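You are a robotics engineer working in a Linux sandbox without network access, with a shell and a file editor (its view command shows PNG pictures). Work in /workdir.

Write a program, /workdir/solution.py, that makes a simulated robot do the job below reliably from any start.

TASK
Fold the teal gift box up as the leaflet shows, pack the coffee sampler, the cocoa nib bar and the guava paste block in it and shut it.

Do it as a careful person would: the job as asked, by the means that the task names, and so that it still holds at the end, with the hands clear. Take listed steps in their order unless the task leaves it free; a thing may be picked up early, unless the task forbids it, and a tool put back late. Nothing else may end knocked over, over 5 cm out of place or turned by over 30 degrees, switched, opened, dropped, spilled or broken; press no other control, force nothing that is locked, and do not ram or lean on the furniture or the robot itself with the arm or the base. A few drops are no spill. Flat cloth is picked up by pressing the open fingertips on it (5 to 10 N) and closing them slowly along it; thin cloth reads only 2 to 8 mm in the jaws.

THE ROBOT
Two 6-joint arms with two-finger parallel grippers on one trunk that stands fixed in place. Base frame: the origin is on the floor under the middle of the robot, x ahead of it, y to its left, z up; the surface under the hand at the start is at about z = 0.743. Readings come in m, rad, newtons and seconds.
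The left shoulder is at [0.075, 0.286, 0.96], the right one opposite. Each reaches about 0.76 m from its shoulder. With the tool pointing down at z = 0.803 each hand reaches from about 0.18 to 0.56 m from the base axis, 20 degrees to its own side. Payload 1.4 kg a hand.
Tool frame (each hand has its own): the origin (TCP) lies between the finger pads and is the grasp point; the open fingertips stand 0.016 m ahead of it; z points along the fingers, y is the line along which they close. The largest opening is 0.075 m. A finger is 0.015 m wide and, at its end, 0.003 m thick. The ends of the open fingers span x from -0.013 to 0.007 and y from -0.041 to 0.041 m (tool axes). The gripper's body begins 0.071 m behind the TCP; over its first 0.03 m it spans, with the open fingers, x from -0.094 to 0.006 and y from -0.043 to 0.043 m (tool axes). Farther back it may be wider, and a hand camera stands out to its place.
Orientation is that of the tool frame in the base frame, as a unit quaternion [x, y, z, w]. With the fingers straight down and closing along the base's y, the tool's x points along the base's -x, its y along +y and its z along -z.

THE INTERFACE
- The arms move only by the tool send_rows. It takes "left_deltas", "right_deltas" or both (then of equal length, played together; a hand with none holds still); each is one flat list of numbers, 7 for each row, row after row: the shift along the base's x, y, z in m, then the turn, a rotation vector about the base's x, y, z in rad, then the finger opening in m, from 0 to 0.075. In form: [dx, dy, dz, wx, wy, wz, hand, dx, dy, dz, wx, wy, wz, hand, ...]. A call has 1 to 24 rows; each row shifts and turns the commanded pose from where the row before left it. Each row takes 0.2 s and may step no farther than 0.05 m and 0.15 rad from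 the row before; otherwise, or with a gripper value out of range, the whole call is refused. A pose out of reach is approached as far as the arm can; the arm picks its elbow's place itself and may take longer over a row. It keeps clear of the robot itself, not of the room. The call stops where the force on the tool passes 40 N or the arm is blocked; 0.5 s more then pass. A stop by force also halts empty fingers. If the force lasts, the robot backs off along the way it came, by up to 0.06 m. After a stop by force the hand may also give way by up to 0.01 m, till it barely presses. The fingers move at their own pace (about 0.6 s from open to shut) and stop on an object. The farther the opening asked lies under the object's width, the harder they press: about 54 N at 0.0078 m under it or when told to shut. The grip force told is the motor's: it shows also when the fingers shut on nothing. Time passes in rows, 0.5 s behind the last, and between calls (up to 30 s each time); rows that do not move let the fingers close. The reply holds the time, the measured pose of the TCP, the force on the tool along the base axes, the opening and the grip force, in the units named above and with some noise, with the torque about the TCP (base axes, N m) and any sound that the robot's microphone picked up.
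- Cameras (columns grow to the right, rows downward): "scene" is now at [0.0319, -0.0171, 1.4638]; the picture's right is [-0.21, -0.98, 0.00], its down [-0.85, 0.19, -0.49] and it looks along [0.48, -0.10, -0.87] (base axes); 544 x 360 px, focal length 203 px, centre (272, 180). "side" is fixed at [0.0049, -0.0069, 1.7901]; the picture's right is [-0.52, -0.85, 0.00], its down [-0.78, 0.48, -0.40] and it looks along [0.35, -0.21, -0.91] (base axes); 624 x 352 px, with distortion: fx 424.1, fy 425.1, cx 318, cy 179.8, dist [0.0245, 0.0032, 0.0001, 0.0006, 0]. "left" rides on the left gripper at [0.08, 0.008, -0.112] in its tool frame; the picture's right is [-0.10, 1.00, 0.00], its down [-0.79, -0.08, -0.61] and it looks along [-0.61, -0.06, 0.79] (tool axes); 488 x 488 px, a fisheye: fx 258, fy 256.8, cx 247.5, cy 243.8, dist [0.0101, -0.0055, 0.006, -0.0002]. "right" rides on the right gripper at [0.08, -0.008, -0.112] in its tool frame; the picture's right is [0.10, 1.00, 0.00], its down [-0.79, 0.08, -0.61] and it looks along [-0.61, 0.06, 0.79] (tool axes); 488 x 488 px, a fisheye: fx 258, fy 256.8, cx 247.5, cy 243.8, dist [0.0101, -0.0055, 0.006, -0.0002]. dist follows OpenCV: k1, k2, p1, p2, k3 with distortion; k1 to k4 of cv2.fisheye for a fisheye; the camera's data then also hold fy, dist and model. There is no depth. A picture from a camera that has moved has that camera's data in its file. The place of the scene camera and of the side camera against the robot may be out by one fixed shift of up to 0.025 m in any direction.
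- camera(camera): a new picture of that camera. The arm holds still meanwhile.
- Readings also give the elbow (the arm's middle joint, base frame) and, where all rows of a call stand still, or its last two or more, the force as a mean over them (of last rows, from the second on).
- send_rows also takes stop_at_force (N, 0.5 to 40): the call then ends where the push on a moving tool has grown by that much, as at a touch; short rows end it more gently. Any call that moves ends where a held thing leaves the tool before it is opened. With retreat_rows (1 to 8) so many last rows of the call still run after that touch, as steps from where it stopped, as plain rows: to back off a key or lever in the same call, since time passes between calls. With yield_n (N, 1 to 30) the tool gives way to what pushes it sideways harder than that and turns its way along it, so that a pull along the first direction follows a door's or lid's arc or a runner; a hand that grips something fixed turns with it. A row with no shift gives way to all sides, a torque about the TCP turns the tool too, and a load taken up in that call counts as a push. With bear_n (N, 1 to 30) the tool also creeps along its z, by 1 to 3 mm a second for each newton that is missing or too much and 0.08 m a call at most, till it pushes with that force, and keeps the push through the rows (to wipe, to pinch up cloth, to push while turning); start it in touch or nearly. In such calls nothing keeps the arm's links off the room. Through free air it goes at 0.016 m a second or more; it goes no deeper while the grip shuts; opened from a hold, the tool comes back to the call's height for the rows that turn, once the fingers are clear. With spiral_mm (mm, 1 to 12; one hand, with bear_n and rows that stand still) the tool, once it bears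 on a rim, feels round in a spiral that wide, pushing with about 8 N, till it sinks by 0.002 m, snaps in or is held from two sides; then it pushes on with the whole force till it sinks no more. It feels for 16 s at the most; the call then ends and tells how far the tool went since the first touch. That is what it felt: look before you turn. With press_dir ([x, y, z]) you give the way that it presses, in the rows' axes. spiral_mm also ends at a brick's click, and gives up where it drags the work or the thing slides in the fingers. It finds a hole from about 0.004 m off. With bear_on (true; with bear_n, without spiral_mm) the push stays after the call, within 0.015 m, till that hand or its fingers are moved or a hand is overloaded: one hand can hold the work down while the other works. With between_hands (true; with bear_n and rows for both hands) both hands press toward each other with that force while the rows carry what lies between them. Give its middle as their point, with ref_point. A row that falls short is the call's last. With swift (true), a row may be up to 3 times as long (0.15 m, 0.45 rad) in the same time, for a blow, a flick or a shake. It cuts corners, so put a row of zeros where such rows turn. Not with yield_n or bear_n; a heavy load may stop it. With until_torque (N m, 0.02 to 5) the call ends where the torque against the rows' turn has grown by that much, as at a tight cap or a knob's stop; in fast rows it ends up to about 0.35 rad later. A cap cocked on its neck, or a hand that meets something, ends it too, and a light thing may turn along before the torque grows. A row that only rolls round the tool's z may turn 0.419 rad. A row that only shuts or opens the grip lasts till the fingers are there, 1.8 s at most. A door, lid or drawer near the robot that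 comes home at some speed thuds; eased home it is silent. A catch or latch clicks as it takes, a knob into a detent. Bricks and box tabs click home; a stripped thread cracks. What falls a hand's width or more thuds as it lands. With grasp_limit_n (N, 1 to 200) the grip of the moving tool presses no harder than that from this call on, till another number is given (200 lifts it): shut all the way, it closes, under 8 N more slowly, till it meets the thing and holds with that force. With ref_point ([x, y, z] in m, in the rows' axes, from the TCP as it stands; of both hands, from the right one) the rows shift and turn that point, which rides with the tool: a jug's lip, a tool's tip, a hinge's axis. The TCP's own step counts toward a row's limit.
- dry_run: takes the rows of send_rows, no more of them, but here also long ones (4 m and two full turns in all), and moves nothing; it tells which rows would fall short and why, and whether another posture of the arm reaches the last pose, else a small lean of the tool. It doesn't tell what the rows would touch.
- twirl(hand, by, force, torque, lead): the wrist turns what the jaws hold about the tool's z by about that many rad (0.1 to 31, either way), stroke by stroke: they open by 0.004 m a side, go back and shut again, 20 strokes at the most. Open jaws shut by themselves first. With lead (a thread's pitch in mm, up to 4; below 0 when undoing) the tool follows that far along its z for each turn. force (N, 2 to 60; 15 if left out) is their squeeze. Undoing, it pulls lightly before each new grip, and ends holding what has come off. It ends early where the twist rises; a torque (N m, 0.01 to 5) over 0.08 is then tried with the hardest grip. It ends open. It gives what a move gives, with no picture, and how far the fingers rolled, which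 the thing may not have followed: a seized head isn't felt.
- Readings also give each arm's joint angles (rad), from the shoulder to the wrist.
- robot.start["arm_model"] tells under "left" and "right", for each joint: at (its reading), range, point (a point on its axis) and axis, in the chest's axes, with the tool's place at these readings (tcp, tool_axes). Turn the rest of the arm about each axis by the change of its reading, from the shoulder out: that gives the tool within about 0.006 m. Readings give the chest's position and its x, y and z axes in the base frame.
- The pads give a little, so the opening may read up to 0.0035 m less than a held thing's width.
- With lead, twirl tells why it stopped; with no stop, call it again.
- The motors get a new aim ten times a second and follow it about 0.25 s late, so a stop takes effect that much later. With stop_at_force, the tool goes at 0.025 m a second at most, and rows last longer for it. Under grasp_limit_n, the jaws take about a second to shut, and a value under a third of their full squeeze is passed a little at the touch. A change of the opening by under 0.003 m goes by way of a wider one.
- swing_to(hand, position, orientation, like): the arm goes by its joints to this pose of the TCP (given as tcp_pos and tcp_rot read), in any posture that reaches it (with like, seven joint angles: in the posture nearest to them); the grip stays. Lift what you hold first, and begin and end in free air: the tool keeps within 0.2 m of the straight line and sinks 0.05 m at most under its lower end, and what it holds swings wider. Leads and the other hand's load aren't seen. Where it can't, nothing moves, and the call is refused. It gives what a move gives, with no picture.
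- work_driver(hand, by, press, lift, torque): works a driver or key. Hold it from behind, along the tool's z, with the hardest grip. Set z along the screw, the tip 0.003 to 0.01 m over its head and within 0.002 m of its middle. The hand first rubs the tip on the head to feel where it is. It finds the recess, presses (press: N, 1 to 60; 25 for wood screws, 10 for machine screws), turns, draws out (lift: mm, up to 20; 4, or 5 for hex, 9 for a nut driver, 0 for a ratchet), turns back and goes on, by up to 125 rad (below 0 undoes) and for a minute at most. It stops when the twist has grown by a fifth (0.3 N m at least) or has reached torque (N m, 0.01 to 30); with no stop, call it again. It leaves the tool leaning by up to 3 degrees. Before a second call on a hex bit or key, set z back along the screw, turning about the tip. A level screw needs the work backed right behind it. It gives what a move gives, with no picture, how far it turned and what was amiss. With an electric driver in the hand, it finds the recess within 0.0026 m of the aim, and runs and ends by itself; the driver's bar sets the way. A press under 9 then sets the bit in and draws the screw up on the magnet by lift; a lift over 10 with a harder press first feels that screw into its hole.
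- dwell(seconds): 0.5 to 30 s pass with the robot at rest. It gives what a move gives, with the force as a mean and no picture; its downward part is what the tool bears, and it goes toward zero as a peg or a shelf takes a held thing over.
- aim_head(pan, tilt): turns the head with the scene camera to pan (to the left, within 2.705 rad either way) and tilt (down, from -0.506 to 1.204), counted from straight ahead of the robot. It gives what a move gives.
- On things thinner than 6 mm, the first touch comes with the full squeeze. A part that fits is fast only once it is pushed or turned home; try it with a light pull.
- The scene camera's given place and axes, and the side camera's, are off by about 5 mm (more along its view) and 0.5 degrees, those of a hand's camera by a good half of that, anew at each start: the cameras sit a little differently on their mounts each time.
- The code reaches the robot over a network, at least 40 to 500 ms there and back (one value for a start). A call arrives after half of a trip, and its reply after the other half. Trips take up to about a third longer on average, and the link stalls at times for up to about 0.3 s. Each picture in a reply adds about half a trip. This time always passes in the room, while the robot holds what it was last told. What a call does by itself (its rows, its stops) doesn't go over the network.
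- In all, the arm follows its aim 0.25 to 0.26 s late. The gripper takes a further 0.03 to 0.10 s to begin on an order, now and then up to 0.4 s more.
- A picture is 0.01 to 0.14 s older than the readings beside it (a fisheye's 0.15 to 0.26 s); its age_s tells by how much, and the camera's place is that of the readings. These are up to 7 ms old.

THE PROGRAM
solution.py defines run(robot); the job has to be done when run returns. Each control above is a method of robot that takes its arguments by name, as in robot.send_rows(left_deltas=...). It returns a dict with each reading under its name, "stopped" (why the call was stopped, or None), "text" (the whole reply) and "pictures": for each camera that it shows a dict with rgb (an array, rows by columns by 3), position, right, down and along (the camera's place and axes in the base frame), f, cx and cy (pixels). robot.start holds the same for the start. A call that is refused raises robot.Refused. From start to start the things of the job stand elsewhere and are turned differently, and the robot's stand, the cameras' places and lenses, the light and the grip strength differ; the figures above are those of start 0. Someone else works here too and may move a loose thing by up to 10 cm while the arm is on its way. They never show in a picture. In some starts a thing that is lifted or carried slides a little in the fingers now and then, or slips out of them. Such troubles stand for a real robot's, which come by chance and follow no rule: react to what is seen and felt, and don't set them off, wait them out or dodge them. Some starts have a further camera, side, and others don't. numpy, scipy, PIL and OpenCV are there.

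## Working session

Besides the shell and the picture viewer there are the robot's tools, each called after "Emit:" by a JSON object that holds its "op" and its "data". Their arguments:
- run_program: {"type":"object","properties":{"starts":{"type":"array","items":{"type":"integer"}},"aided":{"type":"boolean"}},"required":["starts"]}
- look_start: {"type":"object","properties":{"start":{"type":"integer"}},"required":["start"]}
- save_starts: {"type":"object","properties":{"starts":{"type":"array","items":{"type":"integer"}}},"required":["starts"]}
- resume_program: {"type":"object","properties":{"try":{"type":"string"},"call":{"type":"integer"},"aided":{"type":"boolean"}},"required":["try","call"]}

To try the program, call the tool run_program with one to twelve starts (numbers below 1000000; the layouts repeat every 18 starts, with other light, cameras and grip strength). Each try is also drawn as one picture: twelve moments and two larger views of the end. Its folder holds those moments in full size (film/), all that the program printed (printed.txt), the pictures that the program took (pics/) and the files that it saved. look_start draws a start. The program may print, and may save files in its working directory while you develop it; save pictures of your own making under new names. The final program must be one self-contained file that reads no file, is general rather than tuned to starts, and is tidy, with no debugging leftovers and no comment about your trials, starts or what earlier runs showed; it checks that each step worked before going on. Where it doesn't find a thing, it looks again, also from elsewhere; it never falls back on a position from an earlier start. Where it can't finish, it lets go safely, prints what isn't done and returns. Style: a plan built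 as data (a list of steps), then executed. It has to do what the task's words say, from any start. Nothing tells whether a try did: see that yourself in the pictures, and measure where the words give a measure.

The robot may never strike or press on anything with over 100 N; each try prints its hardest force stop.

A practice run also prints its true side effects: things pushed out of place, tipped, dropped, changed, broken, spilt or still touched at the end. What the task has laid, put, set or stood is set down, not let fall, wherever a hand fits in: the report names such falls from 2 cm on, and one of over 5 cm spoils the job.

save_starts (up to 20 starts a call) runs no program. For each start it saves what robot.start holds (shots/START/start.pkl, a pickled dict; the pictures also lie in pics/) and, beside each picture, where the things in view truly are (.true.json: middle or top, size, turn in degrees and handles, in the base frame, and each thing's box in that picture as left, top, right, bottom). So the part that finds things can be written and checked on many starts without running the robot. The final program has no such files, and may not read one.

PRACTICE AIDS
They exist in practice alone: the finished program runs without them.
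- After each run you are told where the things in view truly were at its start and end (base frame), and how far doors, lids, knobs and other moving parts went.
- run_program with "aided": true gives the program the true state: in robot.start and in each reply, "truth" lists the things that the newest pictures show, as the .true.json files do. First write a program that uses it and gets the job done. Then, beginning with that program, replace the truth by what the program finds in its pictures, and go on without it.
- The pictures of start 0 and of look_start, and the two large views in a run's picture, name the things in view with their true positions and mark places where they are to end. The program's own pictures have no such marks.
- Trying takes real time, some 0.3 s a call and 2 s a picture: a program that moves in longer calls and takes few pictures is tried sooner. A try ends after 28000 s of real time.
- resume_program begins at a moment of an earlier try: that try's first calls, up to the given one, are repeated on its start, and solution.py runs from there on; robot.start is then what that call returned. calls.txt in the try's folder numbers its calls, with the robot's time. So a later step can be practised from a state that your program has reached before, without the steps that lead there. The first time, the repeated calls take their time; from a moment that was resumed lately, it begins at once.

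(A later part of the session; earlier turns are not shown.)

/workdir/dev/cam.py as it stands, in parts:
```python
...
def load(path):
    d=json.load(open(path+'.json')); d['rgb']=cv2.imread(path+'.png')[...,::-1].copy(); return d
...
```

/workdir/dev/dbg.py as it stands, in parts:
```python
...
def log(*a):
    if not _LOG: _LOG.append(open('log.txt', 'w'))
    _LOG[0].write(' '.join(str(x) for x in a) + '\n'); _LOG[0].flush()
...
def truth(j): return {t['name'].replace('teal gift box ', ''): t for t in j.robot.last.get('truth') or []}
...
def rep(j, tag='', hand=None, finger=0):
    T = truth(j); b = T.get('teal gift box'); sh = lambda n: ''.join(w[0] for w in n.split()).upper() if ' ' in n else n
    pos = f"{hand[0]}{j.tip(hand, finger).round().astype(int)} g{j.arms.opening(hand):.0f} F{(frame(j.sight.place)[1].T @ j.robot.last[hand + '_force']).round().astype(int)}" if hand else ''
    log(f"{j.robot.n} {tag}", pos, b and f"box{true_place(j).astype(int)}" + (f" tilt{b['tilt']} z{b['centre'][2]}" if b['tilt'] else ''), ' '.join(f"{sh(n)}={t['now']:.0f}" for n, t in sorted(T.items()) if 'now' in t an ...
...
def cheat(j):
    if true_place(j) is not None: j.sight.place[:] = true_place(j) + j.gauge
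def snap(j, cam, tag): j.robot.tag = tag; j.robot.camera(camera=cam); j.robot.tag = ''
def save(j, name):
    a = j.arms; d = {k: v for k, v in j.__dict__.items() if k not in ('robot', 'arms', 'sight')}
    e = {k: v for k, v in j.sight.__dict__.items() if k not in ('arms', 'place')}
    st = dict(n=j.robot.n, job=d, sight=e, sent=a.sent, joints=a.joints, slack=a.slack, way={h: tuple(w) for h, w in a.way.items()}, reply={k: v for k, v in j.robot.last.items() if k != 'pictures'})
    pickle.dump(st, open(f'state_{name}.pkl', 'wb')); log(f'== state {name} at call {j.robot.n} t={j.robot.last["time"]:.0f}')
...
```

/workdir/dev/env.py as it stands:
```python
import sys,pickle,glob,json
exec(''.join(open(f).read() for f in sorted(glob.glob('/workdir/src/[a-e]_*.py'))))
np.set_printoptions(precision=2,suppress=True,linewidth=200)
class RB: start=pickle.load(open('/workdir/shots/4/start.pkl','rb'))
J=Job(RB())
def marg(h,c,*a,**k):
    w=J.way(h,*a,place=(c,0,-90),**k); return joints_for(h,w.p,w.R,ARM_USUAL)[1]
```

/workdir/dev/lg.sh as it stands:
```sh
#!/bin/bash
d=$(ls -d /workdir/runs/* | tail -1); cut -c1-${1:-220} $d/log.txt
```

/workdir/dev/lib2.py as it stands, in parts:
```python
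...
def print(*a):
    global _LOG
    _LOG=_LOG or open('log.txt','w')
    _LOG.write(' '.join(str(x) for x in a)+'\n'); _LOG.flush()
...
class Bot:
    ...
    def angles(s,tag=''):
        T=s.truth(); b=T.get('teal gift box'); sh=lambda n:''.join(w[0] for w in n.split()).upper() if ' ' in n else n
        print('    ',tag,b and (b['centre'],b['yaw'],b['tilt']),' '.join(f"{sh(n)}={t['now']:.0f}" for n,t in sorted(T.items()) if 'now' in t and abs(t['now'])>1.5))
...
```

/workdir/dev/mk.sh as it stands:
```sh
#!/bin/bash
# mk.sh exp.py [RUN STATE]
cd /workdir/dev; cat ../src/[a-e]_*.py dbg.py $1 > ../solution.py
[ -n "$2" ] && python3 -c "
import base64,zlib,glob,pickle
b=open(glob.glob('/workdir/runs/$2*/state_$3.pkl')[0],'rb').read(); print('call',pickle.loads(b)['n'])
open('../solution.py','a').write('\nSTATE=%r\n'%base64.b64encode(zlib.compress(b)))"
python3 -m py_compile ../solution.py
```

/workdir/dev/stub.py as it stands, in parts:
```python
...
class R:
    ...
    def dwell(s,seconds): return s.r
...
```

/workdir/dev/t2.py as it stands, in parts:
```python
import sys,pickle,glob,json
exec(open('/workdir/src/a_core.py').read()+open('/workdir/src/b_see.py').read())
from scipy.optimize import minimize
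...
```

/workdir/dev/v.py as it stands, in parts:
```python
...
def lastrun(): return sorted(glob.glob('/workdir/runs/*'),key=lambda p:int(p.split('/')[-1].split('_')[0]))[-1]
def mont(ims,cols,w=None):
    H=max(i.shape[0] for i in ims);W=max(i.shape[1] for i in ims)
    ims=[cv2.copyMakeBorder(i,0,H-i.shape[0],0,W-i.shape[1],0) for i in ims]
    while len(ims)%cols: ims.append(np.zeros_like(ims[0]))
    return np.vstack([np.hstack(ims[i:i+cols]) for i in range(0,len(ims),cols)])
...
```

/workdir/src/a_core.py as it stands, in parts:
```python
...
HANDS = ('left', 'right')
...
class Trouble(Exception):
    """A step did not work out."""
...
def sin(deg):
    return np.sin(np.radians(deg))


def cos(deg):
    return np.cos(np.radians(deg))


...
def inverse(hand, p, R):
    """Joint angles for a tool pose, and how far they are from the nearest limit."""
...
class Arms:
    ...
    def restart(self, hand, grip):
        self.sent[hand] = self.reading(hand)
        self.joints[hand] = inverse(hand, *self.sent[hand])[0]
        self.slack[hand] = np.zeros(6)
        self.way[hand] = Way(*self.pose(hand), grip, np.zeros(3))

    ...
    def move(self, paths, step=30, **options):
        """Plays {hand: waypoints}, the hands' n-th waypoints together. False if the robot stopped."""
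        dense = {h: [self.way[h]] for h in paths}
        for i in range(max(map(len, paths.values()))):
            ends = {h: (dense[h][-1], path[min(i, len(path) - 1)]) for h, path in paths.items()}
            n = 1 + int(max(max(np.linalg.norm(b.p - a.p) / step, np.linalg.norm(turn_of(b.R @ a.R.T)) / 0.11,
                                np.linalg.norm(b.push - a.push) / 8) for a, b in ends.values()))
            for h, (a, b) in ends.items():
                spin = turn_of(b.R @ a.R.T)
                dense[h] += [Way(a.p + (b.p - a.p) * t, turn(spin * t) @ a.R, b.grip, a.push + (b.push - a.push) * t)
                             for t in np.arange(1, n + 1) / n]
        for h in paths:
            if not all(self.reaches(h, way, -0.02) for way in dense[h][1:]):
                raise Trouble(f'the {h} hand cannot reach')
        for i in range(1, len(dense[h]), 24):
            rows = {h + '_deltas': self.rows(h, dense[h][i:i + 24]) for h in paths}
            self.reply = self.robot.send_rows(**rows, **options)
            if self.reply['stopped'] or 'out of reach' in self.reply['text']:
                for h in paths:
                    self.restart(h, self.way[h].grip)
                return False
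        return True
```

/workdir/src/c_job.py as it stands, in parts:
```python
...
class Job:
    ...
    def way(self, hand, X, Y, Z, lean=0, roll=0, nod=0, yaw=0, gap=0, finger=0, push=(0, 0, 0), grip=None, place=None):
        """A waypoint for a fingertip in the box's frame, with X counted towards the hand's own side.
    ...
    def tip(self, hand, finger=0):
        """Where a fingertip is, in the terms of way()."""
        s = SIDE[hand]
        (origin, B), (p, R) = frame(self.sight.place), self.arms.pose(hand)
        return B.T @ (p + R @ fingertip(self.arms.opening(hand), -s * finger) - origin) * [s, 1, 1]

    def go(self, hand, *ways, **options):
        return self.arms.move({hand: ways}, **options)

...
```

```bash
cd /workdir/dev; ./lg.sh; python3 v.py - 3 0.9
```

```text
29 shut r[ 55 -56   1] g71 F[ 2 -4 19] box[369 -21 -84] 
30 nod r[ 55 -59   1] g58 F[ 4 -4 18] box[372 -20 -84] FW=13
31 rest r[ 55 -69  30] g75 F[-3  4 -2] box[372 -20 -84] FW=13
33 hold l[41 43  2] g70 F[-2 -1 26] box[372 -20 -84] FW=13
== state fw0 at call 33 t=67
34 pre r[  60 -116    7] g60 F[ 1 -5  0] box[373 -20 -84] FW=15
36 30 r[  60 -103   33] g61 F[-1 -2 -9] box[373 -20 -84] FW=40
37 60 r[ 61 -93  43] g60 F[ 1 -8 -1] box[373 -20 -84] FW=54
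38 90 r[ 60 -67  51] g50 F[  3 -10   2] box[373 -20 -84] FW=82
40 120 r[ 60 -50  48] g40 F[  1 -10   2] box[373 -20 -84] FW=102
41 rest r[  60 -108   47] g50 F[-1  6 -2] box[373 -20 -84] FW=51
42 140 r[ 59 -31  39] g42 F[-1 -2  4] box[373 -21 -84] FW=131
43 rest r[  60 -107   47] g50 F[-1  5 -1] box[373 -21 -84] FW=68
44 140 r[ 59 -25  39] g41 F[  1 -10   5] box[373 -21 -84] FW=135
46 rest r[  60 -108   46] g50 F[-1  5 -2] box[374 -21 -84] FW=80
  !47 t=111 stopped in row 11 (left hand): the force on the tool passed its limit at 40 N (the readings are from after the stop); the commanded pose is now the measured one
47 155 r[ 56 -42  32] g41 F[0 0 2] box[374 -21 -84] FW=124
48 rest r[ 61 -98  44] g50 F[-1  5 -2] box[383 -23 -79] FW=81
49 15s  box[382 -23 -79] FW=81
50 off  box[382 -23 -79] FW=80
== state fw at call 53 t=132
end t= 132.2
```

View /workdir/pics/a.png

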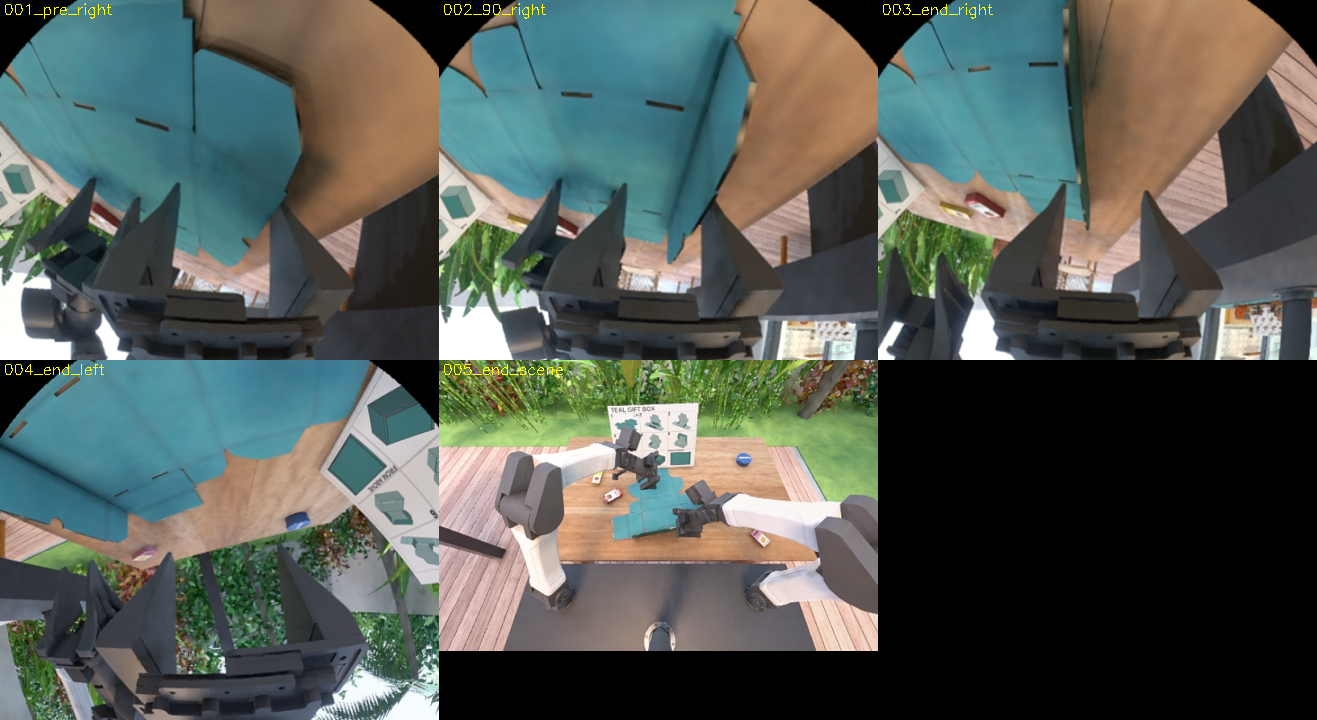

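```bash
cd /workdir/dev; cat > e16.py <<'EOF'

def main(j):
    W=j.way; h='right'; o='left'
    def ang(n): return truth(j)[n]['now']
    j.go(o,W(o,200,0,150,gap=70))
    def G(r,**k): return W(h,40,-61.5-r*cos(82),1.5+r*sin(82),roll=90,nod=8,**k)
    j.go(h,G(100,gap=50),G(35,gap=50)); j.go(h,G(35,gap=3,grip=0),G(35,gap=3,grip=0),grasp_limit_n=30); rep(j,'grasp',h)
    goal=np.array([340.,0,-90]); j.go(h,G(36,gap=3,grip=0,place=goal),step=12); rep(j,'drag',h)
    j.go(h,G(36,gap=50,place=goal),G(36,gap=50,place=goal),G(36,gap=50,place=goal),G(90,gap=50,place=goal)); rep(j,'off',h); cheat(j)
    X=109; Y=53.5
    def P(Z=3,f=22,Y=Y,**k): return W(h,X,Y,Z,**{**dict(roll=90,finger=-1,gap=75,push=(0,0,-f)),**k})
    n0=-2.3; g=70
    j.go(h,P(100,0,nod=n0),P(20,0,nod=n0)); snap(j,h,'above'); save(j,'bw0')
    j.go(h,P(3,0,nod=n0),P(nod=n0),step=10); rep(j,'land',h,-1); snap(j,h,'land')
    j.go(h,P(nod=n0,gap=g,grip=0),P(nod=n0,gap=g,grip=0),grasp_limit_n=16); rep(j,'shut',h,-1)
    for n in(15,30,45):
        j.go(h,P(nod=n,gap=g,grip=0)); rep(j,'nod',h,-1)
    snap(j,h,'top')
    j.go(h,P(6,0,nod=40,gap=g,grip=75),P(10,0,nod=20),P(40,0,Y=35,nod=20),P(90,0,Y=30,nod=10)); rep(j,'rest',h,-1); snap(j,h,'rest'); cheat(j); save(j,'bw1')
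EOF
./mk.sh e16.py 022 fw
```

```text
call 53
```

Emit:
{"op": "resume_program", "data": {"try": "022_start4", "call": 53, "aided": true}}

```text
start 4: the program ran to its end; ended at 167 s after 16 calls; force stops 3, the hardest at 40 N; side effects: none; picture: runs/023_start4/film.png
truly, at the start (base frame, m): teal gift box middle [0.388, -0.04, 0.744], turned -82.0 degrees; coffee sampler middle [0.506, 0.228, 0.753], turned -143.0 degrees; teal gift box inside top [0.392, -0.039, 0.746], turned -82.0 degrees; cocoa nib bar middle [0.626, 0.323, 0.751], turned -95.0 degrees; guava paste block middle [0.291, -0.434, 0.751], turned -54.0 degrees; teal gift box right front ear middle [0.313, -0.174, 0.744], turned to -0.0 degrees (shut 90.0, open 0.0); teal gift box front wall middle [0.295, -0.052, 0.744], turned to 0.0 degrees (shut 90.0, open 0.0); teal gift box right outer wall middle [0.406, -0.169, 0.744], turned to -0.0 degrees (shut 90.0, open 0.0); teal gift box right wall top middle [0.411, -0.205, 0.744], turned to 0.0 degrees (shut 90.0, open 0.0); teal gift box right inner wall middle [0.416, -0.24, 0.744], turned to 0.0 degrees (shut 90.0, open 0.0); teal gift box right back ear middle [0.497, -0.148, 0.744], turned to 0.0 degrees (shut 90.0, open 0.0); teal gift box left front ear middle [0.28, 0.069, 0.744], turned to -0.0 degrees (shut 90.0, open 0.0); teal gift box back wall middle [0.482, -0.026, 0.744], turned to -0.0 degrees (shut 90.0, open 0.0); teal gift box left outer wall middle [0.37, 0.09, 0.745], turned to 0.0 degrees (shut 90.0, open 0.0); teal gift box left wall top middle [0.365, 0.126, 0.745], turned to 0.0 degrees (shut 90.0, open 0.0); teal gift box left back ear middle [0.463, 0.095, 0.744], turned to 0.0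 degrees (shut 90.0, open 0.0)
truly, at the end (base frame, m): teal gift box middle [0.38, -0.005, 0.744], turned -87.0 degrees; coffee sampler middle [0.506, 0.228, 0.753], turned -143.0 degrees; teal gift box inside top [0.384, -0.005, 0.746], turned -87.0 degrees; cocoa nib bar middle [0.626, 0.323, 0.751], turned -95.0 degrees; guava paste block middle [0.291, -0.434, 0.751], turned -54.0 degrees; teal gift box right outer wall middle [0.387, -0.136, 0.744], turned to -0.0 degrees (shut 90.0, open 0.0); teal gift box right front ear middle [0.317, -0.131, 0.775], turned to -0.8 degrees (shut 90.0, open 0.0); teal gift box right wall top middle [0.389, -0.172, 0.745], turned to 0.4 degrees (shut 90.0, open 0.0); teal gift box right back ear middle [0.479, -0.122, 0.745], turned to 0.7 degrees (shut 90.0, open 0.0); teal gift box right inner wall middle [0.391, -0.207, 0.745], turned to -0.0 degrees (shut 90.0, open 0.0); teal gift box front wall middle [0.31, -0.009, 0.776], turned to 75.4 degrees (shut 90.0, open 0.0); teal gift box back wall middle [0.474, 0.0, 0.745], turned to 0.0 degrees (shut 90.0, open 0.0); teal gift box right lid wing middle [0.573, -0.106, 0.745], turned to 0.1 degrees (shut 90.0, open 0.0); teal gift box lid middle [0.566, 0.005, 0.744], turned to -0.0 degrees (shut 90.0, open 0.0); teal gift box left front ear middle [0.303, 0.113, 0.775], turned to -0.8 degrees (shut 90.0, open 0.0); teal gift box left outer wall middle [0.372, 0.126, 0.744], turned to -0.0 degrees (shut 90.0, open 0.0)
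truly, parts that move: teal gift box right front ear turns from 90 (shut) to 0 (open) degrees: -0 at the start, -2 to -0 on the way, -0.8 at the end; teal gift box front wall turns from 90 (shut) to 0 (open) degrees: 0 at the start, 0 to 135.4 on the way, 75.4 at the end; teal gift box right outer wall turns from 90 (shut) to 0 (open) degrees: -0 at the start, -0 to 0.6 on the way, -0 at the end; teal gift box right wall top turns from 90 (shut) to 0 (open) degrees: 0 at the start, -0.1 to 0.4 on the way, 0.4 at the end; teal gift box right inner wall turns from 90 (shut) to 0 (open) degrees: 0 at the start, -0.1 to 0 on the way, -0 at the end; teal gift box right back ear turns from 90 (shut) to 0 (open) degrees: 0 at the start, 0 to 0.7 on the way, 0.7 at the end; teal gift box left front ear turns from 90 (shut) to 0 (open) degrees: -0 at the start, -2 to -0 on the way, -0.8 at the end; teal gift box back wall turns from 90 (shut) to 0 (open) degrees: -0 at the start, -0.1 to 0.4 on the way, 0 at the end
```

```bash
cd /workdir/dev; ./lg.sh; python3 v.py - 4 0.9
```

```text
56 grasp r[ 43 -60  34] g2 F[ 2 -3  3] box[388 -21 -78] FW=81
57 drag r[   2 -101   35] g2 F[ 4 -2  1] box[351  -1 -89] tilt1 z0.745 FW=80
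58 off r[   0 -109   89] g50 F[-4  3 -2] box[351  -1 -89] FW=80
  !59 t=152 right hand out of reach, approached as far as the arm can: row 4 (row 4: the arm would meet the other arm; short by 0.021 m and 0.017 rad)
== state bw0 at call 60 t=152
  !61 t=154 right hand out of reach, approached as far as the arm can: row 1 (row 1: the arm would meet the other arm; short by 0.013 m and 0.017 rad)
61 land r[ 74 -33  89] g74 F[ 2 -5  1] box[351  -1 -89] FW=80
  !63 t=156 right hand out of reach, approached as far as the arm can: row 1 (row 1: the arm would meet the other arm; short by 0.036 m and 0.07 rad)
63 shut r[ 74 -24  90] g57 F[ 6 -6  0] box[351  -1 -89] FW=80
  !64 t=158 stopped in row 4 (right hand): the force on the tool passed its limit at 40 N (the readings are from after the stop); the commanded pose is now the measured one
64 nod r[104   7   3] g36 F[-3  3  0] box[351  -1 -89] FW=80
65 nod r[107  10  -2] g13 F[-3 -9 31] box[354  -2 -89] FW=80
  !66 t=162 stopped in row 3 (right hand): the force on the tool passed its limit at 40 N (the readings are from after the stop); the commanded pose is now the measured one
66 nod r[109  27   5] g0 F[-2  0  1] box[369  -5 -88] FW=75
68 rest r[110  23  86] g75 F[ 3 -7  0] box[380  -5 -87] FW=75
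== state bw1 at call 69 t=166
end t= 166.2
```

```bash
cd /workdir/dev; python3 -c "
from env import *
import cv2
r=pickle.load(open(glob.glob('../runs/023*/shot001*')[0],'rb'))
for h in HANDS: print(r[h+'_tcp_pos'],r[h+'_joint angles'],r[h+'_elbow'],inverse(h,np.array(r[h+'_tcp_pos'])*1e3,Rotation.from_quat(r[h+'_tcp_rot']).as_matrix()))
for f in sorted(glob.glob('../runs/022*/shot*')):
    r=pickle.load(open(f,'rb')); print(r['left_joint angles'],r['right_joint angles'])
f=sorted(glob.glob('../runs/023*/film/*')); print(f); cv2.imwrite('../pics/a.png',cv2.resize(cv2.imread(f[-3]),None,fx=.7,fy=.7))
"
```

```text
[0.415, 0.1169, 0.9877] [0.525, 0.497, 0.0, 1.155, 1.323, 1.838, 0.607] [0.1858, 0.2281, 1.1927] (array([0.52, 0.5 , 1.15, 1.33, 1.84, 0.61]), np.float64(0.20970249610693315))
[0.3586, -0.0809, 0.8544] [0.766, 0.531, 0.0, 1.672, 0.897, 1.67, -0.836] [0.1685, -0.1911, 1.1874] (array([ 0.77,  0.53,  1.67,  0.9 ,  1.67, -0.84]), np.float64(0.636176666637263))
[0.48, 0.721, 0.0, 1.909, 0.108, 0.981, -0.77] [0.723, 0.241, 0.0, 2.697, -0.363, 1.379, -0.969]
[0.48, 0.721, 0.0, 1.909, 0.106, 0.981, -0.764] [0.559, 0.276, 0.0, 2.283, 0.225, 1.199, -1.08]
[0.431, 0.525, 0.0, 1.569, 0.478, 0.935, -0.887] [0.62, 0.047, 0.0, 2.337, 0.403, 1.22, -1.021]
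[0.431, 0.525, 0.0, 1.569, 0.478, 0.935, -0.887] [0.62, 0.047, 0.0, 2.337, 0.403, 1.22, -1.021]
[0.431, 0.525, 0.0, 1.569, 0.478, 0.935, -0.887] [0.62, 0.047, 0.0, 2.337, 0.403, 1.22, -1.021]
['../runs/023_start4/film/00_47s.png', '../runs/023_start4/film/01_55s.png', '../runs/023_start4/film/02_67s.png', '../runs/023_start4/film/03_74s.png', '../runs/023_start4/film/04_80s.png', '../runs/023_start4/film/05_86s.png', '../runs/023_start4/film/06_111s.png', '../runs/023_start4/film/07_130s.png', '../runs/023_start4/film/08_134s.png', '../runs/023_start4/film/09_142s.png', '../runs/023_start4/film/10_158s.png', '../runs/023_start4/film/11_167s.png']
```

View /workdir/pics/a.png

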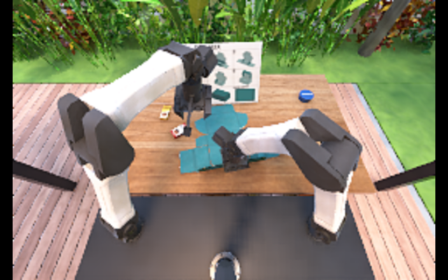

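```bash
cd /workdir/src; python3 - <<'EOF'
s=open('a_core.py').read()
a=s.index("            if self.reply['stopped'] or"); 
s=s[:a]+'''            short = [h for h in paths if h + ' hand out of reach' in self.reply['text']]
            if self.reply['stopped'] or short:
                for h in HANDS if self.reply['stopped'] else short:
                    self.restart(h, self.way[h].grip)
                raise Trouble(self.reply['stopped'] or f'the {short[0]} hand fell short')

    def wait(self, seconds):
        self.reply = self.robot.dwell(seconds=seconds)
'''
s=s.replace(" False if the robot stopped.","")
open('a_core.py','w').write(s)
EOF
cat > d_steps.py <<'EOF'


def pinch_up(job, hand, X, Y, span, rise, **how):
    """Starts a flat flap: one fingertip holds the card behind the crease, the other takes the flap's edge along."""
    def at(Z, press=0, share=0, gap=75, grip=75):
        tilt = {key: -np.sign(value) * 2.3 * (share == 0) + value * share for key, value in rise.items()}
        return job.way(hand, X, Y, Z, gap=gap, grip=grip, push=(0, 0, -press), **how, **tilt)

    job.go(hand, at(90), at(20))
    job.go(hand, at(3), at(3, 24), step=10)
    rep(job, 'land', hand, how['finger'])  #D
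    job.go(hand, at(3, 24, 0, span, 0), at(3, 24, 0, span, 0), grasp_limit_n=15)
    rep(job, 'shut', hand, how['finger'])  #D
    job.go(hand, at(3, 24, 1, span, 0))
    rep(job, 'risen', hand, how['finger'])  #D
    job.go(hand, at(4, 5, 1, span), at(6, 0, 0.9), at(12, 0, 0.5), at(50, 0, 0.3))
    rep(job, 'rest', hand, how['finger'])  #D


def fold_front_wall(job):
    hand, holder = 'right', 'left'

    def hold(Z, press=0):
        return job.way(holder, 35 + (Z - 5) * 0.7, 50, Z, lean=40, roll=90, gap=70, push=(0, 0, -press))

    def arc(angle, radius=50, inward=0, along=3):
        nod, gap, raised = (np.interp(angle, [60, 120], ends) for ends in ([20, 0], [60, 40], [0, 3]))
        return job.way(hand, 60, -61.5 - radius * cos(angle) - 1.5 * sin(angle),
                       1.5 + radius * sin(angle) - 1.5 * cos(angle) + raised, lean=30, roll=90, nod=nod, gap=gap,
                       finger=-1, push=(0, inward * cos(angle) + along * sin(angle), along * cos(angle) - inward * sin(angle)))

    pinch_up(job, hand, 55, -54.5, 71, dict(nod=-34), roll=90, finger=1)
    cheat(job)  #D
    job.arms.move({hand: [arc(30, 85, along=0)], holder: [hold(60)]})
    job.go(holder, hold(5), hold(5, 22), step=15)
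    job.go(hand, arc(4, 74, along=0), arc(4, 61, along=0), arc(4, 61, 7, 0), arc(15, 61, 7, 2), arc(30, 60, 6),
           arc(45, 56, 4), arc(60, 52, 2), step=10)
    rep(job, '60', hand, -1)  #D
    job.go(hand, *[arc(a, along=4) for a in (75, 90, 105, 122)], step=10)
    rep(job, '122', hand, -1)  #D
    job.go(holder, hold(5), hold(80))
    rep(job, 'unhold', hand, -1)  #D
    job.go(hand, *[arc(a, along=5) for a in (135, 150, 164)], step=10)
    rep(job, '164', hand, -1)  #D
    job.arms.wait(4)
    job.go(hand, *[arc(a, along=0) for a in (150, 130, 110, 90)], arc(70, 60, along=0), arc(75, 105, along=0))
    rep(job, 'rest', hand, -1)  #D
EOF
cd ../dev; cat > e17.py <<'EOF'

def main(j):
    W=j.way; h='right'; o='left'
    def ang(n): return truth(j)[n]['now']
    fold_front_wall(j); cheat(j)
    j.go(o,W(o,260,0,150,gap=70)); save(j,'fw')
    def G(r,**k): return W(h,40,-61.5,1.5+r,roll=90,**k)
    j.go(h,G(100,gap=50),G(35,gap=50)); j.go(h,G(35,gap=3,grip=0),G(35,gap=3,grip=0),grasp_limit_n=30); rep(j,'grasp',h)
    goal=np.array([340.,0,-90]); j.go(h,G(36,gap=3,grip=0,place=goal),step=12); rep(j,'drag',h)
    j.go(h,G(36,gap=50,place=goal),G(36,gap=50,place=goal),G(36,gap=50,place=goal),G(90,gap=50,place=goal)); rep(j,'off',h); cheat(j)
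    j.go(h,W(h,109,53.5,60,roll=90,finger=-1,gap=75)); snap(j,h,'above'); save(j,'bw0')
    pinch_up(j,h,109,53.5,70,dict(nod=45),roll=90,finger=-1); snap(j,h,'rest'); cheat(j); save(j,'bw1')
EOF
./mk.sh e17.py 020 cal
```

```text
call 28
```

Emit:
{"op": "resume_program", "data": {"try": "020_start4", "call": 28, "aided": true}}

```text
start 4: the program ran to its end; ended at 69 s after 7 calls; force stops 1, the hardest at 40 N; side effects: giftbox is still touched; picture: runs/024_start4/film.png
truly, at the start (base frame, m): teal gift box middle [0.388, -0.04, 0.744], turned -82.0 degrees; coffee sampler middle [0.506, 0.228, 0.753], turned -143.0 degrees; teal gift box inside top [0.392, -0.039, 0.746], turned -82.0 degrees; cocoa nib bar middle [0.626, 0.323, 0.751], turned -95.0 degrees; guava paste block middle [0.291, -0.434, 0.751], turned -54.0 degrees; teal gift box right front ear middle [0.313, -0.174, 0.744], turned to -0.0 degrees (shut 90.0, open 0.0); teal gift box front wall middle [0.295, -0.052, 0.744], turned to 0.0 degrees (shut 90.0, open 0.0); teal gift box right outer wall middle [0.406, -0.169, 0.744], turned to -0.0 degrees (shut 90.0, open 0.0); teal gift box right wall top middle [0.411, -0.205, 0.744], turned to 0.0 degrees (shut 90.0, open 0.0); teal gift box right inner wall middle [0.416, -0.24, 0.744], turned to 0.0 degrees (shut 90.0, open 0.0); teal gift box right back ear middle [0.497, -0.148, 0.744], turned to 0.0 degrees (shut 90.0, open 0.0); teal gift box left front ear middle [0.28, 0.069, 0.744], turned to -0.0 degrees (shut 90.0, open 0.0); teal gift box back wall middle [0.482, -0.026, 0.744], turned to -0.0 degrees (shut 90.0, open 0.0); teal gift box left outer wall middle [0.37, 0.09, 0.745], turned to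 0.0 degrees (shut 90.0, open 0.0); teal gift box left wall top middle [0.365, 0.126, 0.745], turned to 0.0 degrees (shut 90.0, open 0.0); teal gift box left back ear middle [0.463, 0.095, 0.744], turned to 0.0 degrees (shut 90.0, open 0.0)
truly, at the end (base frame, m): teal gift box middle [0.373, -0.02, 0.744], turned -84.0 degrees; coffee sampler middle [0.506, 0.228, 0.753], turned -143.0 degrees; teal gift box inside top [0.377, -0.02, 0.746], turned -84.0 degrees; cocoa nib bar middle [0.626, 0.323, 0.751], turned -95.0 degrees; guava paste block middle [0.291, -0.434, 0.751], turned -54.0 degrees; teal gift box back wall middle [0.467, -0.01, 0.744], turned to 0.0 degrees (shut 90.0, open 0.0); teal gift box right front ear middle [0.294, -0.152, 0.751], turned to 0.0 degrees (shut 90.0, open 0.0); teal gift box left back ear middle [0.452, 0.111, 0.745], turned to 0.1 degrees (shut 90.0, open 0.0); teal gift box front wall middle [0.281, -0.03, 0.751], turned to 12.3 degrees (shut 90.0, open 0.0); teal gift box left outer wall middle [0.359, 0.11, 0.745], turned to 0.1 degrees (shut 90.0, open 0.0); teal gift box left wall top middle [0.356, 0.146, 0.745], turned to -0.0 degrees (shut 90.0, open 0.0); teal gift box right outer wall middle [0.387, -0.151, 0.745], turned to 0.2 degrees (shut 90.0, open 0.0); teal gift box lid middle [0.558, -0.001, 0.745], turned to 0.1 degrees (shut 90.0, open 0.0); teal gift box left lid wing middle [0.548, 0.11, 0.745], turned to 0.1 degrees (shut 90.0, open 0.0); teal gift box left inner wall middle [0.352, 0.181, 0.745], turned to -0.0 degrees (shut 90.0, open 0.0); teal gift box right wall top middle [0.39, -0.186, 0.745], turned to -0.0 degrees (shut 90.0, open 0.0)
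truly, parts that move: teal gift box right front ear turns from 90 (shut) to 0 (open) degrees: -0 at the start, -0 to -0 on the way, 0 at the end; teal gift box front wall turns from 90 (shut) to 0 (open) degrees: 0 at the start, 0 to 38.8 on the way, 12.3 at the end; teal gift box right outer wall turns from 90 (shut) to 0 (open) degrees: -0 at the start, -0 to 0.3 on the way, 0.2 at the end; teal gift box right wall top turns from 90 (shut) to 0 (open) degrees: 0 at the start, 0 to 0 on the way, -0 at the end; teal gift box right inner wall turns from 90 (shut) to 0 (open) degrees: 0 at the start, 0 to 0 on the way, -0 at the end; teal gift box right back ear turns from 90 (shut) to 0 (open) degrees: 0 at the start, 0 to 0.1 on the way, 0.1 at the end; teal gift box left front ear turns from 90 (shut) to 0 (open) degrees: -0 at the start, -0 to -0 on the way, 0 at the end; teal gift box back wall turns from 90 (shut) to 0 (open) degrees: -0 at the start, -0.1 to -0 on the way, 0 at the end
```

```bash
cd /workdir/dev; ./lg.sh; python3 v.py - 4 0.9
```

```text
30 land r[ 56 -57   1] g75 F[ 1 -2 24] box[370 -21 -84] 
31 shut r[ 56 -57   1] g71 F[ 1 -5 24] box[369 -21 -84] 
32 risen r[ 56 -57   1] g65 F[ 2 -7 23] box[370 -21 -84] FW=39
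33 rest r[ 55 -54  49] g75 F[-2  4 -1] box[373 -20 -84] FW=12
  !35 t=69 stopped in row 7 (left hand): the force on the tool passed its limit at 40 N (the readings are from after the stop); the commanded pose is now the measured one
Traceback (most recent call last):
  File "solution.py", line 544, in run
    try: main(j)
         ~~~~^^^
  File "solution.py", line 551, in main
    fold_front_wall(j); cheat(j)
    ~~~~~~~~~~~~~~~^^^
  File "solution.py", line 479, in fold_front_wall
    job.go(holder, hold(5), hold(5, 22), step=15)
    ~~~~~~^^^^^^^^^^^^^^^^^^^^^^^^^^^^^^^^^^^^^^^
  File "solution.py", line 424, in go
    return self.arms.move({hand: ways}, **options)
           ~~~~~~~~~~~~~~^^^^^^^^^^^^^^^^^^^^^^^^^
  File "solution.py", line 222, in move
    raise Trouble(self.reply['stopped'] or f'the {short[0]} hand fell short')
<run_path>.Trouble: stopped in row 7 (left hand): the force on the tool passed its limit at 40 N (the readings are from after the stop); the commanded pose is now the measured one

end t= 69.2
Traceback (most recent call last):
  File "/workdir/dev/v.py", line 27, in <module>
    cv2.imwrite('/workdir/pics/a.png',mont(ims,cols)[...,::-1])
                                      ~~~~^^^^^^^^^^
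  File "/workdir/dev/v.py", line 4, in mont
    H=max(i.shape[0] for i in ims);W=max(i.shape[1] for i in ims)
ValueError: max() iterable argument is empty
```

```bash
cd /workdir/dev; sed -i 's/job.go(holder, hold(5), hold(5, 22), step=15)/job.go(holder, hold(12), hold(5), hold(5, 7), hold(5, 15), step=15)/; s/24, 0, span/22, 0, span/g; s/at(3, 24/at(3, 22/g' ../src/d_steps.py; ./mk.sh e17.py 020 cal
```

```text
call 28
```

Emit:
{"op": "resume_program", "data": {"try": "020_start4", "call": 28, "aided": true}}

```text
start 4: the program ran to its end; ended at 122 s after 26 calls; force stops 0; side effects: none; picture: runs/025_start4/film.png
truly, at the start (base frame, m): teal gift box middle [0.388, -0.04, 0.744], turned -82.0 degrees; coffee sampler middle [0.506, 0.228, 0.753], turned -143.0 degrees; teal gift box inside top [0.392, -0.039, 0.746], turned -82.0 degrees; cocoa nib bar middle [0.626, 0.323, 0.751], turned -95.0 degrees; guava paste block middle [0.291, -0.434, 0.751], turned -54.0 degrees; teal gift box right front ear middle [0.313, -0.174, 0.744], turned to -0.0 degrees (shut 90.0, open 0.0); teal gift box front wall middle [0.295, -0.052, 0.744], turned to 0.0 degrees (shut 90.0, open 0.0); teal gift box right outer wall middle [0.406, -0.169, 0.744], turned to -0.0 degrees (shut 90.0, open 0.0); teal gift box right wall top middle [0.411, -0.205, 0.744], turned to 0.0 degrees (shut 90.0, open 0.0); teal gift box right inner wall middle [0.416, -0.24, 0.744], turned to 0.0 degrees (shut 90.0, open 0.0); teal gift box right back ear middle [0.497, -0.148, 0.744], turned to 0.0 degrees (shut 90.0, open 0.0); teal gift box left front ear middle [0.28, 0.069, 0.744], turned to -0.0 degrees (shut 90.0, open 0.0); teal gift box back wall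 middle [0.482, -0.026, 0.744], turned to -0.0 degrees (shut 90.0, open 0.0); teal gift box left outer wall middle [0.37, 0.09, 0.745], turned to 0.0 degrees (shut 90.0, open 0.0); teal gift box left wall top middle [0.365, 0.126, 0.745], turned to 0.0 degrees (shut 90.0, open 0.0); teal gift box left back ear middle [0.463, 0.095, 0.744], turned to 0.0 degrees (shut 90.0, open 0.0)
truly, at the end (base frame, m): teal gift box middle [0.353, -0.022, 0.745], turned -88.0 degrees; coffee sampler middle [0.506, 0.228, 0.753], turned -143.0 degrees; teal gift box inside top [0.357, -0.022, 0.746], turned -88.0 degrees; cocoa nib bar middle [0.626, 0.323, 0.751], turned -95.0 degrees; guava paste block middle [0.291, -0.434, 0.751], turned -54.0 degrees; teal gift box right back ear middle [0.45, -0.142, 0.745], turned to 0.3 degrees (shut 90.0, open 0.0); teal gift box right outer wall middle [0.358, -0.153, 0.744], turned to -0.0 degrees (shut 90.0, open 0.0); teal gift box right wall top middle [0.359, -0.189, 0.745], turned to 0.3 degrees (shut 90.0, open 0.0); teal gift box right lid wing middle [0.544, -0.127, 0.745], turned to 0.0 degrees (shut 90.0, open 0.0); teal gift box back wall middle [0.447, -0.019, 0.744], turned to -0.0 degrees (shut 90.0, open 0.0); teal gift box right inner wall middle [0.36, -0.224, 0.745], turned to 0.0 degrees (shut 90.0, open 0.0); teal gift box lid middle [0.54, -0.016, 0.745], turned to 0.1 degrees (shut 90.0, open 0.0); teal gift box right front ear middle [0.273, -0.148, 0.766], turned to 0.0 degrees (shut 90.0, open 0.0); teal gift box left inner wall middle [0.346, 0.18, 0.745], turned to 0.0 degrees (shut 90.0, open 0.0); teal gift box left wall top middle [0.348, 0.144, 0.744], turned to 0.0 degrees (shut 90.0, open 0.0); teal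 gift box front wall middle [0.269, -0.025, 0.767], turned to 44.1 degrees (shut 90.0, open 0.0)
truly, parts that move: teal gift box right front ear turns from 90 (shut) to 0 (open) degrees: -0 at the start, -0 to -0 on the way, 0 at the end; teal gift box front wall turns from 90 (shut) to 0 (open) degrees: 0 at the start, 0 to 111.8 on the way, 44.1 at the end; teal gift box right outer wall turns from 90 (shut) to 0 (open) degrees: -0 at the start, -0 to 0.5 on the way, -0 at the end; teal gift box right wall top turns from 90 (shut) to 0 (open) degrees: 0 at the start, 0 to 0.3 on the way, 0.3 at the end; teal gift box right inner wall turns from 90 (shut) to 0 (open) degrees: 0 at the start, 0 to 0 on the way, 0 at the end; teal gift box right back ear turns from 90 (shut) to 0 (open) degrees: 0 at the start, 0 to 0.3 on the way, 0.3 at the end; teal gift box left front ear turns from 90 (shut) to 0 (open) degrees: -0 at the start, -0 to -0 on the way, 0 at the end; teal gift box back wall turns from 90 (shut) to 0 (open) degrees: -0 at the start, -0.2 to 0.3 on the way, -0 at the end
```

```bash
cd /workdir/dev; ./lg.sh; python3 v.py - 4 0.9
```

```text
30 land r[ 56 -57   1] g75 F[ 3 -4 23] box[370 -21 -84] 
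31 shut r[ 56 -57   1] g71 F[ 2 -6 22] box[369 -21 -84] 
32 risen r[ 56 -58   1] g58 F[ 4 -9 22] box[371 -20 -84] FW=14
33 rest r[ 55 -54  49] g75 F[-3  5 -1] box[371 -20 -84] FW=14
36 60 r[ 63 -93  40] g60 F[ 0 -7  2] box[375 -23 -83] FW=49
37 122 r[ 60 -37  48] g42 F[  1 -12   4] box[376 -23 -83] FW=112
38 unhold r[ 60 -28  47] g40 F[ 1 -5  1] box[403 -18 -81] FW=89
39 164 r[ 64 -20  11] g40 F[ 1 -5  4] box[419 -16 -81] FW=82
41 rest r[ 60 -91 105] g60 F[ 3 -3 -2] box[419 -17 -81] FW=57
== state fw at call 42 t=94
44 grasp r[ 40 -61  35] g0 F[1 0 1] box[419 -17 -81] FW=52
45 drag r[   5 -143   37] g0 F[-3  5 -1] box[368 -21 -87] FW=49
46 off r[   4 -142   93] g50 F[-4  4 -2] box[351 -22 -88] FW=44
== state bw0 at call 48 t=109
50 land r[106  52   0] g74 F[ 1 -2 23] box[351 -22 -88] FW=44
51 shut r[105  55   0] g67 F[ 1  1 20] box[353 -22 -88] FW=44
52 risen r[107  51   0] g37 F[ 0 -1 25] box[353 -22 -88] FW=44
53 rest r[109  53  49] g75 F[ 6 -7  1] box[353 -22 -88] FW=44
== state bw1 at call 54 t=120
end t= 120.5
```

View /workdir/pics/a.png

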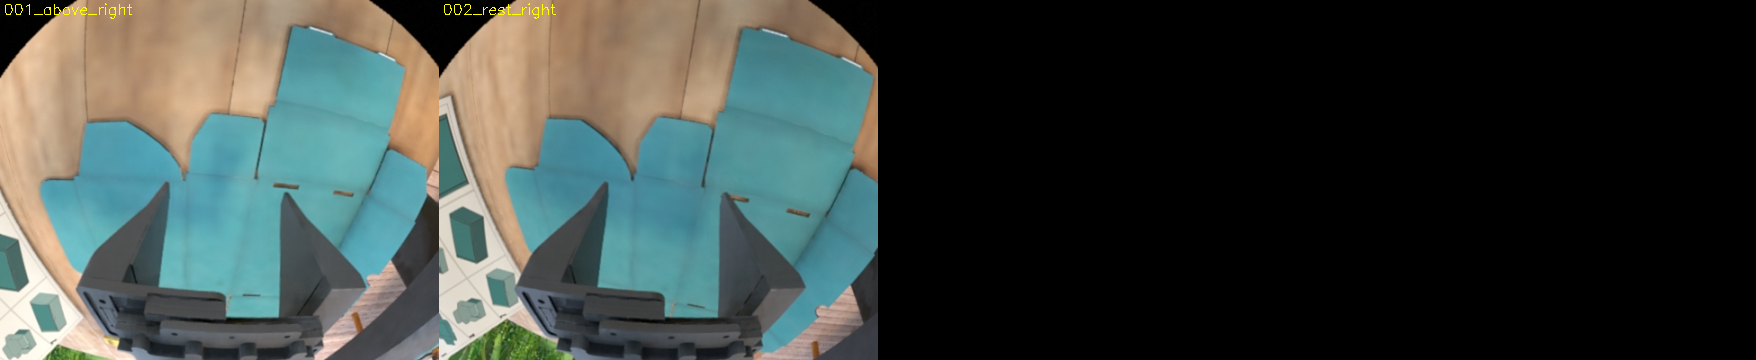

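```bash
cd /workdir/dev; cat > e18.py <<'EOF'

def main(j):
    W=j.way; h='right'; o='left'
    def ang(n): return truth(j)[n]['now']
    def pinch(X,Y,span,key,angles,tilt,shots,**how):
        def at(Z,press=0,a=None,gap=75,grip=75): return W(h,X,Y,Z,gap=gap,grip=grip,push=(0,0,-press),**how,**{key:-np.sign(angles[0])*tilt if a is None else a})
        f=how['finger']; j.go(h,at(40),at(15)); j.go(h,at(3),at(3,22),step=10); rep(j,'land',h,f); log('   other',j.tip(h,-f))
        if shots: snap(j,h,'land')
        j.go(h,at(3,22,None,span,0),at(3,22,None,span,0),grasp_limit_n=15); rep(j,'shut',h,f); log('   other',j.tip(h,-f),j.robot.last['right_grip_force'])
        if shots: snap(j,h,'shut')
        for i,a in enumerate(angles):
            j.go(h,at(3,22,a,span,0)); rep(j,a,h,f)
            if shots and i==0: snap(j,h,'rise')
        j.go(h,at(4,5,a,span),at(6,0,a*.9),at(12,0,a*.5),at(50,0,a*.3)); rep(j,'rest',h,f); cheat(j)
    pinch(113,53.5,70,'nod',(5,20,45),4,1,roll=90,finger=-1)
    if ang('back wall')<5: pinch(118,53.5,70,'nod',(5,20,45),4,0,roll=90,finger=-1)
    save(j,'bw1')
    j.go(h,W(h,160,0,90,gap=75,finger=-1))
    pinch(160,0,70,'lean',(-10,-30,-50),4,1,finger=-1); save(j,'sw1')
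EOF
./mk.sh e18.py 025 bw0
```

```text
call 48
```

Emit:
{"op": "resume_program", "data": {"try": "025_start4", "call": 48, "aided": true}}

```text
start 4: the program ran to its end; ended at 161 s after 28 calls; force stops 0; side effects: none; picture: runs/026_start4/film.png
truly, at the start (base frame, m): teal gift box middle [0.388, -0.04, 0.744], turned -82.0 degrees; coffee sampler middle [0.506, 0.228, 0.753], turned -143.0 degrees; teal gift box inside top [0.392, -0.039, 0.746], turned -82.0 degrees; cocoa nib bar middle [0.626, 0.323, 0.751], turned -95.0 degrees; guava paste block middle [0.291, -0.434, 0.751], turned -54.0 degrees; teal gift box right front ear middle [0.313, -0.174, 0.744], turned to -0.0 degrees (shut 90.0, open 0.0); teal gift box front wall middle [0.295, -0.052, 0.744], turned to 0.0 degrees (shut 90.0, open 0.0); teal gift box right outer wall middle [0.406, -0.169, 0.744], turned to -0.0 degrees (shut 90.0, open 0.0); teal gift box right wall top middle [0.411, -0.205, 0.744], turned to 0.0 degrees (shut 90.0, open 0.0); teal gift box right inner wall middle [0.416, -0.24, 0.744], turned to 0.0 degrees (shut 90.0, open 0.0); teal gift box right back ear middle [0.497, -0.148, 0.744], turned to 0.0 degrees (shut 90.0, open 0.0); teal gift box left front ear middle [0.28, 0.069, 0.744], turned to -0.0 degrees (shut 90.0, open 0.0); teal gift box back wall middle [0.482, -0.026, 0.744], turned to -0.0 degrees (shut 90.0, open 0.0); teal gift box left outer wall middle [0.37, 0.09, 0.745], turned to 0.0 degrees (shut 90.0, open 0.0); teal gift box left wall top middle [0.365, 0.126, 0.745], turned to 0.0 degrees (shut 90.0, open 0.0); teal gift box left back ear middle [0.463, 0.095, 0.744], turned to 0.0 degrees (shut 90.0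, open 0.0)
truly, at the end (base frame, m): teal gift box middle [0.35, -0.023, 0.745], turned -90.0 degrees; coffee sampler middle [0.506, 0.228, 0.753], turned -143.0 degrees; teal gift box inside top [0.354, -0.023, 0.747], turned -90.0 degrees; cocoa nib bar middle [0.626, 0.323, 0.751], turned -95.0 degrees; guava paste block middle [0.291, -0.434, 0.751], turned -54.0 degrees; teal gift box right inner wall middle [0.351, -0.223, 0.757], turned to 23.0 degrees (shut 90.0, open 0.0); teal gift box right wall top middle [0.351, -0.19, 0.745], turned to -0.5 degrees (shut 90.0, open 0.0); teal gift box right outer wall middle [0.35, -0.154, 0.745], turned to 0.0 degrees (shut 90.0, open 0.0); teal gift box right front ear middle [0.267, -0.146, 0.768], turned to 0.0 degrees (shut 90.0, open 0.0); teal gift box right back ear middle [0.443, -0.145, 0.75], turned to -0.1 degrees (shut 90.0, open 0.0); teal gift box left inner wall middle [0.349, 0.179, 0.745], turned to 0.0 degrees (shut 90.0, open 0.0); teal gift box left wall top middle [0.35, 0.144, 0.745], turned to 0.0 degrees (shut 90.0, open 0.0); teal gift box right lid wing middle [0.536, -0.134, 0.767], turned to 0.1 degrees (shut 90.0, open 0.0); teal gift box left outer wall middle [0.35, 0.108, 0.745], turned to 0.0 degrees (shut 90.0, open 0.0); teal gift box front wall middle [0.266, -0.023, 0.768], turned to 44.5 degrees (shut 90.0, open 0.0); teal gift box left back ear middle [0.442, 0.1, 0.75], turned to 0.1 degrees (shut 90.0, open 0.0)
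truly, parts that move: teal gift box right front ear turns from 90 (shut) to 0 (open) degrees: -0 at the start, -0 to -0 on the way, 0 at the end; teal gift box front wall turns from 90 (shut) to 0 (open) degrees: 0 at the start, 0 to 111.8 on the way, 44.5 at the end; teal gift box right outer wall turns from 90 (shut) to 0 (open) degrees: -0 at the start, -0.1 to 0.6 on the way, 0 at the end; teal gift box right wall top turns from 90 (shut) to 0 (open) degrees: 0 at the start, -0.5 to 2.1 on the way, -0.5 at the end; teal gift box right inner wall turns from 90 (shut) to 0 (open) degrees: 0 at the start, 0 to 52 on the way, 23 at the end; teal gift box right back ear turns from 90 (shut) to 0 (open) degrees: 0 at the start, -0.1 to 13.8 on the way, -0.1 at the end; teal gift box left front ear turns from 90 (shut) to 0 (open) degrees: -0 at the start, -0 to -0 on the way, 0 at the end; teal gift box back wall turns from 90 (shut) to 0 (open) degrees: -0 at the start, -0.2 to 41.3 on the way, 11.3 at the end
```

```bash
cd /workdir/dev; ./lg.sh; python3 - <<'EOF'
from v import *
ims=[list(pickle.load(open(f,'rb'))['pictures'].values())[0]['rgb'][130:290,130:370] for f in sorted(glob.glob(lastrun()+'/shot*'))]
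cv2.imwrite('../pics/a.png',cv2.resize(mont(ims,3),None,fx=2,fy=2,interpolation=cv2.INTER_CUBIC)[...,::-1])
EOF
```

```text
50 land r[109  52   2] g74 F[ 0 -4 23] box[351 -22 -88] FW=44
   other [109.5 126.1  -2.9]
52 shut r[108  62   0] g63 F[ 0  0 19] box[353 -23 -88] 
   other [108.  124.9  -2.3] 5.3
54 5 r[109  62   0] g59 F[-1  6 20] box[353 -23 -88] BW=6 FW=44 RBE=5
56 20 r[110  59   0] g42 F[ 1  4 18] box[353 -23 -88] FW=44
57 45 r[110  59   1] g6 F[ 0  5 16] box[353 -23 -88] FW=44
58 rest r[113  53  50] g75 F[ 2 -8  1] box[350 -21 -89] 
60 land r[116  51   3] g74 F[ 0 -1 25] box[350 -21 -89] 
   other [116.4 125.8  -2.7]
61 shut r[116  63   0] g61 F[ 3 -2 17] box[352 -22 -89] 
   other [116.5 123.6  -2.2] 5.0
62 5 r[115  62   1] g59 F[-1  5 19] box[352 -22 -89] BW=5 RBE=6
63 20 r[116  60   0] g57 F[-1  7 18] box[352 -22 -89] BW=17 FW=44 RBE=14
64 45 r[116  59   1] g57 F[ 1  6 20] box[352 -22 -89] tilt1 z0.746 BW=41 FW=44 RBE=13
65 rest r[118  54  51] g75 F[ 3 -7  0] box[350 -21 -90] BW=11
== state bw1 at call 65 t=139
68 land r[160  -1   3] g75 F[-2 -2 25] box[350 -21 -90] FW=44
   other [234.9  -1.3  -1.4]
70 shut r[167  -1   1] g64 F[ 1  2 22] box[350 -24 -90] FW=44
   other [231.3  -1.4  -1.4] 12.9
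72 -10 r[166  -1   1] g64 F[ 8 -3 20] box[350 -24 -90] BW=11 FW=44 RIW=11
74 -30 r[167  -2   2] g60 F[ 5  1 20] box[350 -24 -90] BW=11 FW=44 RIW=30 RWT=2
75 -50 r[167  -2   1] g59 F[ 6 -3 21] box[350 -23 -90] BW=11 FW=44 RIW=52
76 rest r[161   0  49] g75 F[-3  4 -3] box[350 -23 -90] FW=44 RIW=23
== state sw1 at call 76 t=160
end t= 160.5
```

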